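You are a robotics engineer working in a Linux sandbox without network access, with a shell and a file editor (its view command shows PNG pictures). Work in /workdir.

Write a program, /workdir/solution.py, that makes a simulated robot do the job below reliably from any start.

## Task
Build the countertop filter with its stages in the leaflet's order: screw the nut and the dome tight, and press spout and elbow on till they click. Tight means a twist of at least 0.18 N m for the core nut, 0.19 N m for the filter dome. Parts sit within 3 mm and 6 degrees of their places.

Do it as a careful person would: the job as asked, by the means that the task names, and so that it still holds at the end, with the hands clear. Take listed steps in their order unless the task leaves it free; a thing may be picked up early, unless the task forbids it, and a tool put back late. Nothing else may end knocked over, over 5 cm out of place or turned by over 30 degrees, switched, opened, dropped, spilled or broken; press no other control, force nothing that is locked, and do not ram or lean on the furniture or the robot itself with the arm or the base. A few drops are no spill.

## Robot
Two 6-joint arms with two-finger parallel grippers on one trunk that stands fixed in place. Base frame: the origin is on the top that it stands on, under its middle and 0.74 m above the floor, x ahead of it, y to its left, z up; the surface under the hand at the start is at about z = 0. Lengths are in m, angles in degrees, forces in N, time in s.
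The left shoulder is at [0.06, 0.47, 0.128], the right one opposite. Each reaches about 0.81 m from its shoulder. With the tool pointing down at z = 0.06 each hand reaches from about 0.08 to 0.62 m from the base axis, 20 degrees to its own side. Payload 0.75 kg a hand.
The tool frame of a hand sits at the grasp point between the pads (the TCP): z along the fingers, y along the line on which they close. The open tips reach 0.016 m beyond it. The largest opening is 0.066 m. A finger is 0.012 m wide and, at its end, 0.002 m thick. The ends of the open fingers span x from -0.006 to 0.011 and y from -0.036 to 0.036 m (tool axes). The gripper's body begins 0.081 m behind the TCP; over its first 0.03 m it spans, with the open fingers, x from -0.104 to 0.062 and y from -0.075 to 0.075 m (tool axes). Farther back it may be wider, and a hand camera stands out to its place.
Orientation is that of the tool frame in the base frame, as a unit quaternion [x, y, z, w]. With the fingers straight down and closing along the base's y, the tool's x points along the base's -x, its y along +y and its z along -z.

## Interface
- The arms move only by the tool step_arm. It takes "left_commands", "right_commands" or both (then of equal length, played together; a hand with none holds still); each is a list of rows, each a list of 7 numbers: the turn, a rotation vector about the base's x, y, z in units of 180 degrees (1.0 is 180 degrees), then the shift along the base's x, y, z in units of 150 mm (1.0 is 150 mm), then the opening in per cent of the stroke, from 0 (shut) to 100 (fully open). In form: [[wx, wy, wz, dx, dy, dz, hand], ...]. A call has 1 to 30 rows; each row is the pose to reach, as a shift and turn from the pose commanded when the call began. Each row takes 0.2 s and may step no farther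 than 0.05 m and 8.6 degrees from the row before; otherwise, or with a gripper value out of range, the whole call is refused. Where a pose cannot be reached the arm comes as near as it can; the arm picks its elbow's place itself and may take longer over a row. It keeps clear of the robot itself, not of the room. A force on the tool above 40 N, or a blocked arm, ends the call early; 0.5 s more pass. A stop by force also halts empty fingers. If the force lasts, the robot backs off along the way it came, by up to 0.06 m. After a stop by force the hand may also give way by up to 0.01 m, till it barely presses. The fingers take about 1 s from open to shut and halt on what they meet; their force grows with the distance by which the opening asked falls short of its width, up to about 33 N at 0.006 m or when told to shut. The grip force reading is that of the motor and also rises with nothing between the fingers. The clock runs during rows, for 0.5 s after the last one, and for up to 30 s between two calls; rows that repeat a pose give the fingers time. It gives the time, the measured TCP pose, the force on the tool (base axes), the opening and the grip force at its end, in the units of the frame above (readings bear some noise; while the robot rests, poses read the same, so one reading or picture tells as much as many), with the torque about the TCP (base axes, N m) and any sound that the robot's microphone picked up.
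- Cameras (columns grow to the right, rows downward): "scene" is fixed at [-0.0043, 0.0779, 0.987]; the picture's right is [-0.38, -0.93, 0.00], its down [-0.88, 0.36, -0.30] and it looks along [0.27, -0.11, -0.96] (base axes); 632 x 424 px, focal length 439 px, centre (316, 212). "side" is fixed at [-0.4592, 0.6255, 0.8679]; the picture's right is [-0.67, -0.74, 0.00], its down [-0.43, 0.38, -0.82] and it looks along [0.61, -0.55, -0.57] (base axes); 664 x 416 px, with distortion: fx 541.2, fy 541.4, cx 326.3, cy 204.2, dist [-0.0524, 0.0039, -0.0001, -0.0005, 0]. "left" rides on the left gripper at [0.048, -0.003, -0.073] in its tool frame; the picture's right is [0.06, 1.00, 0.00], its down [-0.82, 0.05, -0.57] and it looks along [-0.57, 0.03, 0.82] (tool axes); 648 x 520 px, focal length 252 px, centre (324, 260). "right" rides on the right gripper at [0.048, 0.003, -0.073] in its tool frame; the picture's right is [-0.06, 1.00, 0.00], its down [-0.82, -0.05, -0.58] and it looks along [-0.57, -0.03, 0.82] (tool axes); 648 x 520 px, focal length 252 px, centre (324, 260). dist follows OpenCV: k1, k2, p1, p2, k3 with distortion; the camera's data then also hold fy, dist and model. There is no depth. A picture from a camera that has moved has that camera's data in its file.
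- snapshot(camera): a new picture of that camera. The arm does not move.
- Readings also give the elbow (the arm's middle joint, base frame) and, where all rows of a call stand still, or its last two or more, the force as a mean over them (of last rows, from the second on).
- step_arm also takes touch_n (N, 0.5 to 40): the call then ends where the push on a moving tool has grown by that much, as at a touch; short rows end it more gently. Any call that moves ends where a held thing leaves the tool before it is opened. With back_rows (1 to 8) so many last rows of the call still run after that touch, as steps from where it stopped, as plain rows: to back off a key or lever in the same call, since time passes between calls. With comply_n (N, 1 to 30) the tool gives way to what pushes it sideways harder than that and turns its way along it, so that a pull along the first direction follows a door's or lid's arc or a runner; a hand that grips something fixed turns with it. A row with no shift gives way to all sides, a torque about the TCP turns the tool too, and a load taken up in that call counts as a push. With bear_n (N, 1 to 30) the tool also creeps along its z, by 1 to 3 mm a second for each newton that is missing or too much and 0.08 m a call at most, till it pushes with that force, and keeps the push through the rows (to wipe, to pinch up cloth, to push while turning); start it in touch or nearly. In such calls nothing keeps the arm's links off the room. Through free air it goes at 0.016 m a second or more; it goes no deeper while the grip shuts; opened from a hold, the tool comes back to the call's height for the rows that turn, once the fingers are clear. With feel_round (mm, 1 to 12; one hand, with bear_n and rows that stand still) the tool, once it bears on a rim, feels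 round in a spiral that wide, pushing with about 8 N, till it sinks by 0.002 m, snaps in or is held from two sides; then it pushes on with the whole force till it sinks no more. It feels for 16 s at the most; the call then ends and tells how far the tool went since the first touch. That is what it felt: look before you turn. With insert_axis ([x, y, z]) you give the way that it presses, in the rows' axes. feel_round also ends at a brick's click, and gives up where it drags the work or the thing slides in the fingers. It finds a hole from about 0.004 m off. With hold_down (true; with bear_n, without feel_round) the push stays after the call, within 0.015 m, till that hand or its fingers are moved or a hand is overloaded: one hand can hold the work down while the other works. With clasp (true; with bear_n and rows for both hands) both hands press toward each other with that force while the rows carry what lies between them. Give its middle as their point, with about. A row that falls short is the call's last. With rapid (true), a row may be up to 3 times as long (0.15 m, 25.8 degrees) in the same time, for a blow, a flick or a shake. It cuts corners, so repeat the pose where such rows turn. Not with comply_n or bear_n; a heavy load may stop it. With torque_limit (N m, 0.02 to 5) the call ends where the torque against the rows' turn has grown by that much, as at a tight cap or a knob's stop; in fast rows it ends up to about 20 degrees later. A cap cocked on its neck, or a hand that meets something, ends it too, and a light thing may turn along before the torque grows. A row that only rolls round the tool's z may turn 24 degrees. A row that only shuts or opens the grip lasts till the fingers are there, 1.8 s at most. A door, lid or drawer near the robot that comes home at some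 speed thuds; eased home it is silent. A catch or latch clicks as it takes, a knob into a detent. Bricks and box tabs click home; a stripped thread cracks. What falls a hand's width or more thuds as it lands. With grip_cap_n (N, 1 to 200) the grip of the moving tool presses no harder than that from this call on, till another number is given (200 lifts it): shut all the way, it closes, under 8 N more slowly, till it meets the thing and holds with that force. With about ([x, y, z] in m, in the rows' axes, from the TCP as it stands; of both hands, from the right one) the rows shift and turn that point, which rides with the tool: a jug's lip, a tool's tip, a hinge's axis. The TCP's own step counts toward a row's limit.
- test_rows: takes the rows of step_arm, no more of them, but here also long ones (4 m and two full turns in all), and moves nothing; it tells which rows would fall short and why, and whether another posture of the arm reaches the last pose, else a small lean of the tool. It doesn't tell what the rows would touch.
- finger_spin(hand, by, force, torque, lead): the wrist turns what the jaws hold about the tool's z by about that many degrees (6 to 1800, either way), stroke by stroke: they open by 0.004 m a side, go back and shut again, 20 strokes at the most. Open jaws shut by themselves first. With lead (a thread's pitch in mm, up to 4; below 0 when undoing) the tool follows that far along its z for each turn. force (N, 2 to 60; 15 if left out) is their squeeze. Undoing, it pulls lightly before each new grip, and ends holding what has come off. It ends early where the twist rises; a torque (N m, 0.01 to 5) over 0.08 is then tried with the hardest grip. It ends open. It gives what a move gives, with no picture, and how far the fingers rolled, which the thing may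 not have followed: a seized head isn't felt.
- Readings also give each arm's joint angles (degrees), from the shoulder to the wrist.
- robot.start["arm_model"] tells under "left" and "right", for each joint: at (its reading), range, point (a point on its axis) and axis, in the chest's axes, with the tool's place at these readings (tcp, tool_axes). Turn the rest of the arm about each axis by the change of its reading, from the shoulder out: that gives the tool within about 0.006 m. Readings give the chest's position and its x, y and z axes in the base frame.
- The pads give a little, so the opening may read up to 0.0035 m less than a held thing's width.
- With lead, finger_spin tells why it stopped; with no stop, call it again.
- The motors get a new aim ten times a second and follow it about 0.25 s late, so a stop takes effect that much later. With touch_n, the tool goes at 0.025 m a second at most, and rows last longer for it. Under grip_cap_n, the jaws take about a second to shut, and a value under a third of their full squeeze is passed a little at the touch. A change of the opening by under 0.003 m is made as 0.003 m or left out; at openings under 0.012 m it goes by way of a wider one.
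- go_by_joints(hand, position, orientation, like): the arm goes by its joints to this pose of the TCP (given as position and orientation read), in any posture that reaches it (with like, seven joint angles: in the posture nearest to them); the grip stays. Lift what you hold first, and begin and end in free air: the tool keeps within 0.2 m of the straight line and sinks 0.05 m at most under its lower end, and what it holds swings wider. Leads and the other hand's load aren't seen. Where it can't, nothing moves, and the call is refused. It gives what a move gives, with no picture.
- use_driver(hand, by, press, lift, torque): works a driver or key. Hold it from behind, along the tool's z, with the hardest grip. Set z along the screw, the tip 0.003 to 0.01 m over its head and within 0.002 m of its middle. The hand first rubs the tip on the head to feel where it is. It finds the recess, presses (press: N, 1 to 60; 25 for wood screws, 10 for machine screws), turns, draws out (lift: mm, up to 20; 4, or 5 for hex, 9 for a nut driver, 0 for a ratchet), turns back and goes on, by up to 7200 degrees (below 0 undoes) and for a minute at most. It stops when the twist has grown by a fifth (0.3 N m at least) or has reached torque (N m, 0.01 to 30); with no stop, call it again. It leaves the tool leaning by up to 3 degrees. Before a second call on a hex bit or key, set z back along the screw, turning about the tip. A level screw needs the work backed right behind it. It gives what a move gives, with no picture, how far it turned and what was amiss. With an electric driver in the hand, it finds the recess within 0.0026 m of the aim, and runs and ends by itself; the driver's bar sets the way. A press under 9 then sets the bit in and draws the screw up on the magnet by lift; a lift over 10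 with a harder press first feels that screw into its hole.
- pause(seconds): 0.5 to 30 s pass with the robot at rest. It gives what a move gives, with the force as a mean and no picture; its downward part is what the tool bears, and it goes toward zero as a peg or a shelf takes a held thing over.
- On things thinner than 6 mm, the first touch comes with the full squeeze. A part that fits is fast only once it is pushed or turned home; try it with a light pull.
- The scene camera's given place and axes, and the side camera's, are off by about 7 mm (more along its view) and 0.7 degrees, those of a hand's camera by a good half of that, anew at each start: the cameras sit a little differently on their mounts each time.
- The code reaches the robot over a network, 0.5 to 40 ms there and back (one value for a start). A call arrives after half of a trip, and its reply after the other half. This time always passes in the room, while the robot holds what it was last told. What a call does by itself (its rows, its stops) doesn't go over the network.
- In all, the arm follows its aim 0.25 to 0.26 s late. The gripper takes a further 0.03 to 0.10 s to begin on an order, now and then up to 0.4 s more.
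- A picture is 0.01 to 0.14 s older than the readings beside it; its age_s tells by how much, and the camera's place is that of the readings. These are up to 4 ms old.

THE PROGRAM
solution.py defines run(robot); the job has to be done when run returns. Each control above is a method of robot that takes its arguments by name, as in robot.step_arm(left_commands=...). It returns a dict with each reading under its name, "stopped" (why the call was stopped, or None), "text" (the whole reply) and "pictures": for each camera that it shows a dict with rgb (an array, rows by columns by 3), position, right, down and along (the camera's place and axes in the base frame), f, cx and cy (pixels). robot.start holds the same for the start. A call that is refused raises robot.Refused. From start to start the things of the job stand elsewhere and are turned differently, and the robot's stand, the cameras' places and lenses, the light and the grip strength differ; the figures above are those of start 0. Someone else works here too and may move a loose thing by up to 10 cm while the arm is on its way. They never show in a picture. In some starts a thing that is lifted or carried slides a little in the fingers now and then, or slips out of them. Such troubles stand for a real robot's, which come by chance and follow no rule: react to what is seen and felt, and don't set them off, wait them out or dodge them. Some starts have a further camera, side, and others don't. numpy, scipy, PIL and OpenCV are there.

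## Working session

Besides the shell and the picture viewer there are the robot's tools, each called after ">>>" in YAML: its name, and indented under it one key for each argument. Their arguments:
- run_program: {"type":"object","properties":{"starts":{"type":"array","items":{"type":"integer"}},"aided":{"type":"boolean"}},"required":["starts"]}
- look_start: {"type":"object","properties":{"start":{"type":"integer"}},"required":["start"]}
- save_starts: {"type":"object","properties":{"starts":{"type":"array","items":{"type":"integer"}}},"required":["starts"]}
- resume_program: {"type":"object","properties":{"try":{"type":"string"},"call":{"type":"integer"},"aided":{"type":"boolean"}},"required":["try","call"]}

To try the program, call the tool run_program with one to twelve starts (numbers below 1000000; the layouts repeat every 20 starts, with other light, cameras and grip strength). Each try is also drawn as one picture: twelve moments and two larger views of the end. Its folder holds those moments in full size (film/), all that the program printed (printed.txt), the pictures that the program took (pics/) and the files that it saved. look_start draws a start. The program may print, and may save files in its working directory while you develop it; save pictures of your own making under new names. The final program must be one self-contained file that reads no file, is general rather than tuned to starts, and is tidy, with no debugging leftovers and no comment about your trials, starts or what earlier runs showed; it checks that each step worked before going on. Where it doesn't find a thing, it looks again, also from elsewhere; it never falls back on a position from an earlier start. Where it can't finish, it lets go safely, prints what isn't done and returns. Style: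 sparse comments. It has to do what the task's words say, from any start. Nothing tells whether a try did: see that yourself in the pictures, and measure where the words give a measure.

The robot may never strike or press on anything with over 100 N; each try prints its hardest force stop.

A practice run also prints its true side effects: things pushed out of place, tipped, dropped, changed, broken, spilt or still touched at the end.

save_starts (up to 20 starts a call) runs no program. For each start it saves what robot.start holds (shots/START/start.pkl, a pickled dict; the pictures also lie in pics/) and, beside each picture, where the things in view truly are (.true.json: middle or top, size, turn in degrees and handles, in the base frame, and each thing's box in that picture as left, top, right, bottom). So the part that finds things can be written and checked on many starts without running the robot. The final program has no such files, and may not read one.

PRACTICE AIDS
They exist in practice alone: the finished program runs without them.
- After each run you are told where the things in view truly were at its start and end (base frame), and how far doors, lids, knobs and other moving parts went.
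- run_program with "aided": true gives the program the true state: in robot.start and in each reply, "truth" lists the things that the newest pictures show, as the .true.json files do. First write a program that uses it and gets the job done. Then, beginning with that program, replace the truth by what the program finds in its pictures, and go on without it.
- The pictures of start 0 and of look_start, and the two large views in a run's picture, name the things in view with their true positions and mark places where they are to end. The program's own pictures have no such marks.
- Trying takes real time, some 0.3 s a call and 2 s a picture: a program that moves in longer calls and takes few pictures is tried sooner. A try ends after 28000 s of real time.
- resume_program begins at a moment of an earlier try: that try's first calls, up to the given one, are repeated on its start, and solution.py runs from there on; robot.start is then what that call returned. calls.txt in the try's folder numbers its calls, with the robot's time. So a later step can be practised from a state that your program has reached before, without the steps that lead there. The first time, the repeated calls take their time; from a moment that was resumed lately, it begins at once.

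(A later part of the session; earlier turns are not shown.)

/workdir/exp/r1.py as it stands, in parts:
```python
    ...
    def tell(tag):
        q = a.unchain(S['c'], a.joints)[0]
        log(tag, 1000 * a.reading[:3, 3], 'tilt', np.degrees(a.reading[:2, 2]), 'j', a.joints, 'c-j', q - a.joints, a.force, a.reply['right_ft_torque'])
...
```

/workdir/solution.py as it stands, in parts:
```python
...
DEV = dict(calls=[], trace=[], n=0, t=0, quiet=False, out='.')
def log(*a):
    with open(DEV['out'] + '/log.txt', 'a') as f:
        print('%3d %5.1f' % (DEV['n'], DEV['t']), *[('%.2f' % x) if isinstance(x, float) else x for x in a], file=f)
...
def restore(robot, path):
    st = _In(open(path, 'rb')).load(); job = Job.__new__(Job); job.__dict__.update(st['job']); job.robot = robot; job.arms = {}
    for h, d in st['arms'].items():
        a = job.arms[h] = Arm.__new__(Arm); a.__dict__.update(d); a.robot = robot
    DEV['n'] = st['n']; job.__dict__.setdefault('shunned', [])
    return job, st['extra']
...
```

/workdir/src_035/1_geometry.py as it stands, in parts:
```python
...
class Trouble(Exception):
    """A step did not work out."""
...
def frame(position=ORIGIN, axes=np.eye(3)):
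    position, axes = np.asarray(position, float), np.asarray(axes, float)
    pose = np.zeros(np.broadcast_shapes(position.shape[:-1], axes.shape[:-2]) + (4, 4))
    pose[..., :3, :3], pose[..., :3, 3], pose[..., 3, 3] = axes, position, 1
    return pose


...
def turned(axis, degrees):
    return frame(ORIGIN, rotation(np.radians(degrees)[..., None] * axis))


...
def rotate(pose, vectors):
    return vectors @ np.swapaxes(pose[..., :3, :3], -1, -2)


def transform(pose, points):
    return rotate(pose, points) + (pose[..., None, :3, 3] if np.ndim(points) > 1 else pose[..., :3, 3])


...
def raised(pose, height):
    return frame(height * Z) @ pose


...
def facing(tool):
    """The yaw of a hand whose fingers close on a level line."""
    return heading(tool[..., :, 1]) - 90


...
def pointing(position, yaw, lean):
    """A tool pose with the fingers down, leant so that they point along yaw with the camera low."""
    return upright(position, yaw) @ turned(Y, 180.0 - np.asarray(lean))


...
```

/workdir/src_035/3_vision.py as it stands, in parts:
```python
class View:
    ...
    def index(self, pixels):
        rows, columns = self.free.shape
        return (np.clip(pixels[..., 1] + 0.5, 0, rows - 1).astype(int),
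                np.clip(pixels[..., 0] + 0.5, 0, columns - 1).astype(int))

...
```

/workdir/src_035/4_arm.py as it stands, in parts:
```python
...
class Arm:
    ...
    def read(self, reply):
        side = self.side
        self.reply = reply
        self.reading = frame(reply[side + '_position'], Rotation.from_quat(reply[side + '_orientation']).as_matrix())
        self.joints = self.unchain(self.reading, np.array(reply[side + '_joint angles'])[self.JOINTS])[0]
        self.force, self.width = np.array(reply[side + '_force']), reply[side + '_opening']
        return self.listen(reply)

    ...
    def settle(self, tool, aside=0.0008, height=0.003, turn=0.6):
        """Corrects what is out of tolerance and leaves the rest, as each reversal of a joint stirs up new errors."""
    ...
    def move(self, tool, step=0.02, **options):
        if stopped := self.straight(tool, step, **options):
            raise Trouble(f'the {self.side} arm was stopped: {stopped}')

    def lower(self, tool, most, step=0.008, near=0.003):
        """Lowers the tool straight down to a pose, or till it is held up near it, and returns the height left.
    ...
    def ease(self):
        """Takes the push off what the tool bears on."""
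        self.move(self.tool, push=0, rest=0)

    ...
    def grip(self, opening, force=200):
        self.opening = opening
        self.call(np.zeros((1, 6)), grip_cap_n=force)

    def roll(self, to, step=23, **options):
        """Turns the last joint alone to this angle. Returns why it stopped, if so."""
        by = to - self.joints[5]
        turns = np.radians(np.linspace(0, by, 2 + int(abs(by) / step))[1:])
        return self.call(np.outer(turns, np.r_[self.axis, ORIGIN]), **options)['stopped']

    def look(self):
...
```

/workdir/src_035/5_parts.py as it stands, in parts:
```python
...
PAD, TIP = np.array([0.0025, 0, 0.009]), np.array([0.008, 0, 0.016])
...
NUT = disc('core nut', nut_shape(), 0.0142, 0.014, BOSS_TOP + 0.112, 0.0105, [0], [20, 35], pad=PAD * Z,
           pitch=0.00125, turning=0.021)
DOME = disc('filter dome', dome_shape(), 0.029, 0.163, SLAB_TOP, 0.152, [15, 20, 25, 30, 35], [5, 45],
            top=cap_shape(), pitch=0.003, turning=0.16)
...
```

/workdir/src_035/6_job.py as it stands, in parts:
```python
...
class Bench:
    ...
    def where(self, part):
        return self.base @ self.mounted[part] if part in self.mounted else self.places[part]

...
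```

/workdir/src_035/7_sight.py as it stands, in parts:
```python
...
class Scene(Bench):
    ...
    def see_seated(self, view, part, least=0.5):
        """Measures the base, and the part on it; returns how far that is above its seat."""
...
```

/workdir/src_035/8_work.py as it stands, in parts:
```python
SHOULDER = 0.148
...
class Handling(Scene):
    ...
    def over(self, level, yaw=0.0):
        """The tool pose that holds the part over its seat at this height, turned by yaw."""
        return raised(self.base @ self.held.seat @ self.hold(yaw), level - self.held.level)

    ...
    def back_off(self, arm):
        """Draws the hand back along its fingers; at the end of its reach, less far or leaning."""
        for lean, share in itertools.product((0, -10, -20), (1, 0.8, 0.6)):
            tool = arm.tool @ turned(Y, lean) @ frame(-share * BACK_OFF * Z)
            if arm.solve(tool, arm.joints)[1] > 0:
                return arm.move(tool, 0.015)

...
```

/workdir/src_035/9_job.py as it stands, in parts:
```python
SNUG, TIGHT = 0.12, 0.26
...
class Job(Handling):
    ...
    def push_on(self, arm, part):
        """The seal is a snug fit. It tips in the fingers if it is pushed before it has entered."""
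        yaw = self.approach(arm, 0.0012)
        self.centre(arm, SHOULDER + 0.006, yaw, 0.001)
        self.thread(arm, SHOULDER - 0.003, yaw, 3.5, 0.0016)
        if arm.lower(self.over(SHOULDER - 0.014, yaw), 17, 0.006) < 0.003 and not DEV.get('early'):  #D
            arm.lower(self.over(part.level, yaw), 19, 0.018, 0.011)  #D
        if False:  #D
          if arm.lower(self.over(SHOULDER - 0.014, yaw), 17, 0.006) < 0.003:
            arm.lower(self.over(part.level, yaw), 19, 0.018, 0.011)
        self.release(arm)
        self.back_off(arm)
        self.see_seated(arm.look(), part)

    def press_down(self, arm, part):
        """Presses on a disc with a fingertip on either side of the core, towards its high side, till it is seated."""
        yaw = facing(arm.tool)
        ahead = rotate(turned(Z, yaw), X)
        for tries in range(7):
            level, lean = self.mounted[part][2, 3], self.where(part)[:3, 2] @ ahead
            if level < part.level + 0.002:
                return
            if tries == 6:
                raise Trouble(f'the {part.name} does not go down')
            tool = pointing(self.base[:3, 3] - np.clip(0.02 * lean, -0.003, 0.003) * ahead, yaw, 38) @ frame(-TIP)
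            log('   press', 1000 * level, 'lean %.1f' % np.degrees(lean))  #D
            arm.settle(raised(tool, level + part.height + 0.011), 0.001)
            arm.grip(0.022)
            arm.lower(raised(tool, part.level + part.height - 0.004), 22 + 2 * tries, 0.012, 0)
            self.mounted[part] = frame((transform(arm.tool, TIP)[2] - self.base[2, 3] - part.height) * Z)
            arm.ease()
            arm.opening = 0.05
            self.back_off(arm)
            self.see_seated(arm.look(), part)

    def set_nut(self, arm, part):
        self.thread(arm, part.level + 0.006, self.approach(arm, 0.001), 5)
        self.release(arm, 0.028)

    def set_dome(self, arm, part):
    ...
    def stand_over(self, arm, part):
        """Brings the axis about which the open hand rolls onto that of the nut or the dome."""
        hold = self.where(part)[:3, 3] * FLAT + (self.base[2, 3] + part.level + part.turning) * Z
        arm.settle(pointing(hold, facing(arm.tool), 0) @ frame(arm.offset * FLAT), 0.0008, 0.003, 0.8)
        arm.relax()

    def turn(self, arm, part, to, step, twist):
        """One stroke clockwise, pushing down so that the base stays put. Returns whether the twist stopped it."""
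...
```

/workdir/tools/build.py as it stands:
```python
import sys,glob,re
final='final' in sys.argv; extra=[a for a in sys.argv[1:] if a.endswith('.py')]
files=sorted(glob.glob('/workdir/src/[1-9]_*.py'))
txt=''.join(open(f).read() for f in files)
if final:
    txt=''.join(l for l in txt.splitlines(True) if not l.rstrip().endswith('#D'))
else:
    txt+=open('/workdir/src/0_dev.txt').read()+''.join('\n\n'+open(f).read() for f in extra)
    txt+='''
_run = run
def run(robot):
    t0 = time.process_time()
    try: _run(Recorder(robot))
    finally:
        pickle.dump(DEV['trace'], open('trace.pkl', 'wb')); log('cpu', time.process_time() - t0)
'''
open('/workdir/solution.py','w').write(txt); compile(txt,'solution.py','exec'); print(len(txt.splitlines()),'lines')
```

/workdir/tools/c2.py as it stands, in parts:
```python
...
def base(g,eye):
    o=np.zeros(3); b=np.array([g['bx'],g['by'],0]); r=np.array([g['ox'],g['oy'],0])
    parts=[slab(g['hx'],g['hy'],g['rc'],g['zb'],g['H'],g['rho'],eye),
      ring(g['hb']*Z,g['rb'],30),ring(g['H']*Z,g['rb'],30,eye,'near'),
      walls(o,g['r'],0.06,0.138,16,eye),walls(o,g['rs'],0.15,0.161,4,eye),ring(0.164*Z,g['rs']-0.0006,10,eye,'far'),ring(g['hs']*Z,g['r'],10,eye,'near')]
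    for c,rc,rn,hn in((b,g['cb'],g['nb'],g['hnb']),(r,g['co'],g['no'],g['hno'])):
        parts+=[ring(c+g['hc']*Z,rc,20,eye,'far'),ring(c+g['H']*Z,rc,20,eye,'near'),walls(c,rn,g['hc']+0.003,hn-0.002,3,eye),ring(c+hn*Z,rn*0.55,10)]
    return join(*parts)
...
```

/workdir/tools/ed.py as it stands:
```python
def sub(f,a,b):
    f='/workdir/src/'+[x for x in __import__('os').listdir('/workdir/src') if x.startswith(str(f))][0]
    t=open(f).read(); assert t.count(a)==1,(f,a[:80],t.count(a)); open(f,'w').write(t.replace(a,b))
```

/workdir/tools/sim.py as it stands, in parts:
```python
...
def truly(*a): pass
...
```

```bash
cd /workdir; ls runs/035_start28/ck_* | tail -12; cat > /tmp/e.py <<'E'
exec(open('/workdir/tools/ed.py').read())
sub(9, '''        if arm.lower(self.over(SHOULDER - 0.014, yaw), 17, 0.006) < 0.003 and not DEV.get('early'):  #D
            arm.lower(self.over(part.level, yaw), 19, 0.018, 0.011)  #D
        if False:  #D
          if arm.lower(self.over(SHOULDER - 0.014, yaw), 17, 0.006) < 0.003:
            arm.lower(self.over(part.level, yaw), 19, 0.018, 0.011)
''', '''        entered = arm.lower(self.over(SHOULDER - 0.014, yaw), 17, 0.006) < 0.003
        entered &= not DEV.get('early')  #D
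        if entered:
            arm.lower(self.over(part.level, yaw), 19, 0.018, 0.011)
''')
old = open('/workdir/src/9_job.py').read()
a = old.index('    def press_down'); b = old.index('    def set_nut')
new = '''    def press_down(self, arm, part):
        """Presses on a disc with a fingertip on either side of the core till it is seated.

        Pressed off its middle, it tips and jams, so the aim shifts towards the side that has stayed high.
        """
        yaw = facing(arm.tool)
        ahead, aim = rotate(turned(Z, yaw), X), -0.001
        lowest, stalls = np.inf, 0
        while (level := self.mounted[part][2, 3]) > part.level + 0.002:
            lowest, stalls = (level, 0) if level < lowest - 0.002 else (lowest, stalls + 1)
            if stalls > 3:
                raise Trouble(f'the {part.name} does not go down')
            aim = np.clip(aim - 0.006 * self.where(part)[:3, 2] @ ahead, -0.005, 0.003)
            tool = pointing(self.base[:3, 3] + aim * ahead, yaw, 38) @ frame(-TIP)
            log('   press', 1000 * level, 'lean %.1f' % np.degrees(self.where(part)[:3, 2] @ ahead), 'aim', 1000 * aim)  #D
            arm.settle(raised(tool, level + part.height + 0.009), 0.001)
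            arm.grip(0.022)
            arm.lower(raised(tool, part.level + part.height - 0.004), 26 + 2 * stalls, 0.012, 0 if stalls else 0.0045)
            self.mounted[part] = frame((transform(arm.tool, TIP)[2] - self.base[2, 3] - part.height) * Z)
            arm.ease()
            arm.opening = 0.05
            self.back_off(arm)
            self.see_seated(arm.look(), part)

'''
open('/workdir/src/9_job.py', 'w').write(old[:a] + new + old[b:])
E
python3 /tmp/e.py
cat > exp/q1.py <<'E'
def run(robot):
    import glob
    cks = sorted(glob.glob('/workdir/runs/035_start28/ck_*snug.pkl'))
    part, ck = (NUT, cks[0]) if robot.start['t'] < 800 else (DOME, cks[1])
    job, ex = restore(robot, ck); arm = job.arms['right']
    opening = arm.opening
    job.turn(arm, part, arm.joints[5] + 40, 2, TIGHT)
    job.see_seated(arm.look(), part); job.stand_over(arm, part)
    arm.roll(arm.joints[5] - 10); arm.roll(arm.joints[5] + 3); arm.roll(arm.joints[5] + 3); tell(arm, 'free')
    arm.grip(0); arm.move(arm.tool, push=12); tell(arm, 'push')
    for k in range(18):
        arm.roll(arm.joints[5] + 1.0 + 0.15 * k); tell(arm, 'step')
        truly(robot, 'right', part.name, 'filter base')
E
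python3 tools/build.py exp/q1.py
```

```text
runs/035_start28/ck_351_core_nut_above.pkl
runs/035_start28/ck_471_core_nut_snug.pkl
runs/035_start28/ck_485_filter_dome.pkl
runs/035_start28/ck_507_filter_dome_above.pkl
runs/035_start28/ck_579_filter_dome_snug.pkl
runs/035_start28/ck_592_spout.pkl
runs/035_start28/ck_617_spout_above.pkl
runs/035_start28/ck_634_spout_loose.pkl
runs/035_start28/ck_653_spout_loose.pkl
runs/035_start28/ck_672_inlet_elbow.pkl
runs/035_start28/ck_688_inlet_elbow_above.pkl
runs/035_start28/ck_712_inlet_elbow_loose.pkl
1859 lines
```

>>> resume_program:
  try: "035_start28"
  call: 471
  aided: true

```text
start 28: the program ran to its end; ended at 748 s after 52 calls; force stops 0; side effects: cf nut is still touched; picture: runs/036_start28/film.png
truly, at the start (base frame, m): filter base middle [0.226, -0.062, 0.082], turned 5.0 degrees; core seal middle [0.285, 0.195, 0.014], turned 90.0 degrees; sediment stage middle [0.335, 0.13, 0.014], turned 90.0 degrees; alloy stage middle [0.245, 0.26, 0.014], turned 90.0 degrees; carbon stage middle [0.405, 0.195, 0.014], turned 90.0 degrees; mineral stage middle [0.245, 0.13, 0.014], turned 90.0 degrees; stone stage middle [0.335, 0.26, 0.014], turned 90.0 degrees; pressure plate middle [0.232, -0.238, 0.016], turned 87.0 degrees; core nut middle [0.229, -0.303, 0.011], turned -93.0 degrees; filter dome middle [0.386, -0.261, 0.086], turned -93.0 degrees; spout middle [0.353, -0.369, 0.075], turned -92.0 degrees; inlet elbow middle [0.261, -0.371, 0.021], turned -93.0 degrees; stage tray middle [0.33, 0.195, 0.007], turned -90.0 degrees; dome tray middle [0.314, -0.307, 0.016], turned -93.0 degrees; countertop filter leaflet middle [0.595, -0.055, 0.133], turned -90.0 degrees; red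 tea towel middle [0.336, 0.425, 0.022], its own corners [[0.377, 0.407, 0.001], [0.431, 0.338, 0.044], [0.276, 0.401, 0.001], [0.337, 0.542, 0.001]], 21% lying open
truly, at the end (base frame, m): filter base middle [0.226, -0.063, 0.082], turned 5.0 degrees; core seal middle [0.226, -0.062, 0.04], turned -18.0 degrees; sediment stage middle [0.227, -0.062, 0.052], turned -37.0 degrees; alloy stage middle [0.227, -0.063, 0.072], turned -57.0 degrees; carbon stage middle [0.227, -0.063, 0.092], turned -91.0 degrees; mineral stage middle [0.227, -0.063, 0.112], turned -60.0 degrees; stone stage middle [0.227, -0.063, 0.132], turned -62.0 degrees; pressure plate middle [0.226, -0.063, 0.146], turned 109.0 degrees; core nut middle [0.226, -0.063, 0.157], turned -86.0 degrees; filter dome middle [0.386, -0.261, 0.086], turned -93.0 degrees; spout middle [0.353, -0.369, 0.075], turned -92.0 degrees; inlet elbow middle [0.261, -0.371, 0.021], turned -93.0 degrees; red tea towel middle [0.336, 0.425, 0.022], its own corners [[0.377, 0.407, 0.001], [0.431, 0.338, 0.044], [0.276, 0.401, 0.001], [0.337, 0.542, 0.001]], 21% lying open; dome tray middle [0.314, -0.307, 0.016], turned -93.0 degrees; stage tray middle [0.331, 0.195, 0.007], turned -90.0 degrees; countertop filter leaflet middle [0.595, -0.055, 0.133], turned -90.0 degrees
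```

```bash
cd /workdir; cat runs/036_start28/log.txt | sed 's/  */ /g; s/\[ /[/g; s/ \]/]/g' | sed 's/tilt \[[^]]*\]//; s/; the commanded pose is now the measured one//; s/tilt 0.*//' | cut -c1-150 | grep -v 'filter base'
```

```text
472 716.1 grip [214.09 -55.11 173.01]  j5 58.7 [2.2 6.3 3.1] [0.07, -0.07, -0.02] w 25.7 push 0.0
473 717.8 push [213.79 -56.41 172.41]  j5 58.8 [-1.9 -5.5 8.3] [0.19, -0.16, 0.01] w 25.7 push 11.5
474 721.7 >> step_arm ['stopped in row 8 (right hand): the torque grew by the amount asked']
474 721.7 turned [213.92 -56.31 172.23]  j5 70.8 [-1.4 -1.5 -0.1] [0.0, -0.05, -0.29] w 25.7 push 0.0
477 723.8 TRUE core nut [0.226, -0.063, 0.157] yaw -69.00 
478 723.8 base q 0.80 n 459 c 0.16 [215.2 -56.73 0.41]  yaw 4.5 moved [0.16 -0.01 0.15]
478 723.8 seated q 0.78 n 86 c 0.66 [214.7 -56.5 150.]  yaw 4.5 off [-0.5 0.23 -0.42] [-0. -0. -0.]
481 728.0 settle 3 [-0.67 -0.42 -1.4] [-0.54 0.28 -0.42]
485 731.1 free [214.62 -55.92 172.2]  j5 65.6 [-0.2 -1.6 -1.4] [-0.03, -0.07, 0.07] w 56.7 push 0.0
487 734.0 push [215.02 -56.43 172.2]  j5 65.8 [-1.8 -4.1 8.6] [0.19, 0.06, 0.04] w 26.0 push 12.0
488 734.7 step [215.14 -56.42 172.11]  j5 66.7 [1.1 -2.3 9.9] [-0.1, 0.1, 0.14] w 26.0 push 12.0
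489 734.7 TRUE core nut [0.226, -0.063, 0.157] yaw -69.00 
490 735.5 step [215.15 -56.42 172.01]  j5 67.5 [-2.3 -5.5 7.3] [0.11, -0.14, 0.17] w 26.0 push 12.0
491 735.5 TRUE core nut [0.226, -0.063, 0.157] yaw -69.00 
492 736.3 step [215.19 -56.52 171.92]  j5 69.2 [-0.5 -3.7 8.4] [0.13, 0.05, 0.33] w 25.7 push 12.0
493 736.3 TRUE core nut [0.226, -0.063, 0.157] yaw -69.00 
494 737.0 step [215.2 -56.53 171.81]  j5 69.8 [0.8 -0.9 10.7] [-0.05, -0.09, 0.42] w 25.7 push 12.0
495 737.0 TRUE core nut [0.226, -0.063, 0.157] yaw -69.00 
496 737.8 step [215.23 -56.63 171.81]  j5 71.7 [-0.7 -6.3 6.] [0.17, -0.09, 0.41] w 25.7 push 12.0
497 737.8 TRUE core nut [0.226, -0.063, 0.157] yaw -71.00 
498 738.6 step [215.16 -56.63 171.71]  j5 73.4 [3.3 4.1 12.6] [-0.16, 0.13, 0.45] w 25.7 push 12.0
499 738.6 TRUE core nut [0.226, -0.063, 0.157] yaw -72.00 
500 739.4 step [215.2 -56.63 171.72]  j5 75.2 [-2. -4.9 7.2] [0.05, 0.04, 0.48] w 25.7 push 12.0
501 739.4 TRUE core nut [0.226, -0.063, 0.157] yaw -73.00 
502 740.1 step [215.24 -56.64 171.74]  j5 77.3 [2. 2.5 12.5] [-0.17, 0.11, 0.51] w 25.7 push 12.0
503 740.1 TRUE core nut [0.226, -0.063, 0.157] yaw -75.00 
504 740.9 step [215.38 -56.65 171.64]  j5 79.4 [-0.8 -4.6 6.5] [0.12, 0.05, 0.53] w 26.0 push 12.0
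505 740.9 TRUE core nut [0.226, -0.063, 0.157] yaw -77.00 
506 741.7 step [215.41 -56.66 171.64]  j5 81.6 [1.2 0.5 11.2] [-0.01, -0.09, 0.57] w 26.0 push 12.0
507 741.7 TRUE core nut [0.226, -0.063, 0.157] yaw -79.00 
508 742.4 step [215.36 -56.67 171.54]  j5 84.3 [3.8 3.1 13.1] [-0.09, 0.09, 0.57] w 26.0 push 12.0
509 742.4 TRUE core nut [0.226, -0.063, 0.157] yaw -81.00 
510 743.2 step [215.21 -56.68 171.46]  j5 86.8 [-1.1 -5.4 6.3] [0.18, -0.05, 0.64] w 26.0 push 12.0
511 743.2 TRUE core nut [0.226, -0.063, 0.157] yaw -83.00 
512 744.0 step [215.16 -56.7 171.46]  j5 89.7 [0.9 -1.9 9.7] [0.06, -0.17, 0.71] w 26.0 push 12.0
513 744.0 TRUE core nut [0.226, -0.063, 0.157] yaw -85.00 
514 744.9 step [214.42 -56.4 171.18]  j5 92.9 [-0.4 -3.4 7.5] [0.04, -0.18, 0.65] w 26.5 push 12.0
515 744.9 TRUE core nut [0.226, -0.063, 0.157] yaw -85.00 
516 745.7 step [214.06 -56.33 171.26]  j5 95.7 [-0.8 -3.7 7.6] [0.05, -0.1, 0.61] w 26.8 push 12.0
517 745.7 TRUE core nut [0.226, -0.063, 0.157] yaw -86.00 
518 746.6 step [213.42 -55.75 171.17]  j5 99.2 [-0.7 -2.9 10.5] [-0.09, -0.07, 0.56] w 27.0 push 12.0
519 746.6 TRUE core nut [0.226, -0.063, 0.157] yaw -86.00 
520 747.4 step [213.17 -55.39 171.17]  j5 102.8 [-1.8 -4.2 6.6] [-0.04, 0.03, 0.48] w 27.3 push 12.0
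521 747.4 TRUE core nut [0.226, -0.063, 0.157] yaw -86.00 
522 748.2 step [212.72 -54.92 171.09]  j5 106.4 [-1.9 -2.2 7.9] [-0.09, -0.07, 0.49] w 27.3 push 12.0
523 748.2 TRUE core nut [0.226, -0.063, 0.157] yaw -86.00 
523 748.2 cpu 2.55
```

```bash
cd /workdir; cat > exp/f4.py <<'E'
def truly(*a): pass
_run0 = run
def run(robot):
    try: _run0(robot)
    except Exception:
        import traceback; log(traceback.format_exc()); print('CRASH', traceback.format_exc(limit=-1)[-300:])
E
python3 tools/build.py exp/f4.py; cp -r src src_037; timeout 200 python3 tools/sim.py 17; grep -h -B8 'left the tool' runs/034_start28/log.txt | grep 'plan\|left the' | cut -c1-100; df -h /workdir | tail -1
```

```text
1852 lines
17 calls 368 t 654 cpu 32 tight ['D340:32'] plans 3.95 3.94 []
163 251.8       >> step_arm ['stopped in row 4 (left hand): the held thing left the tool; the comman
163 251.8 TROUBLE the left arm did not get there: stopped in row 4 (left hand): the held thing left 
/dev/vda        252G  8.5G   73G  11% /
```

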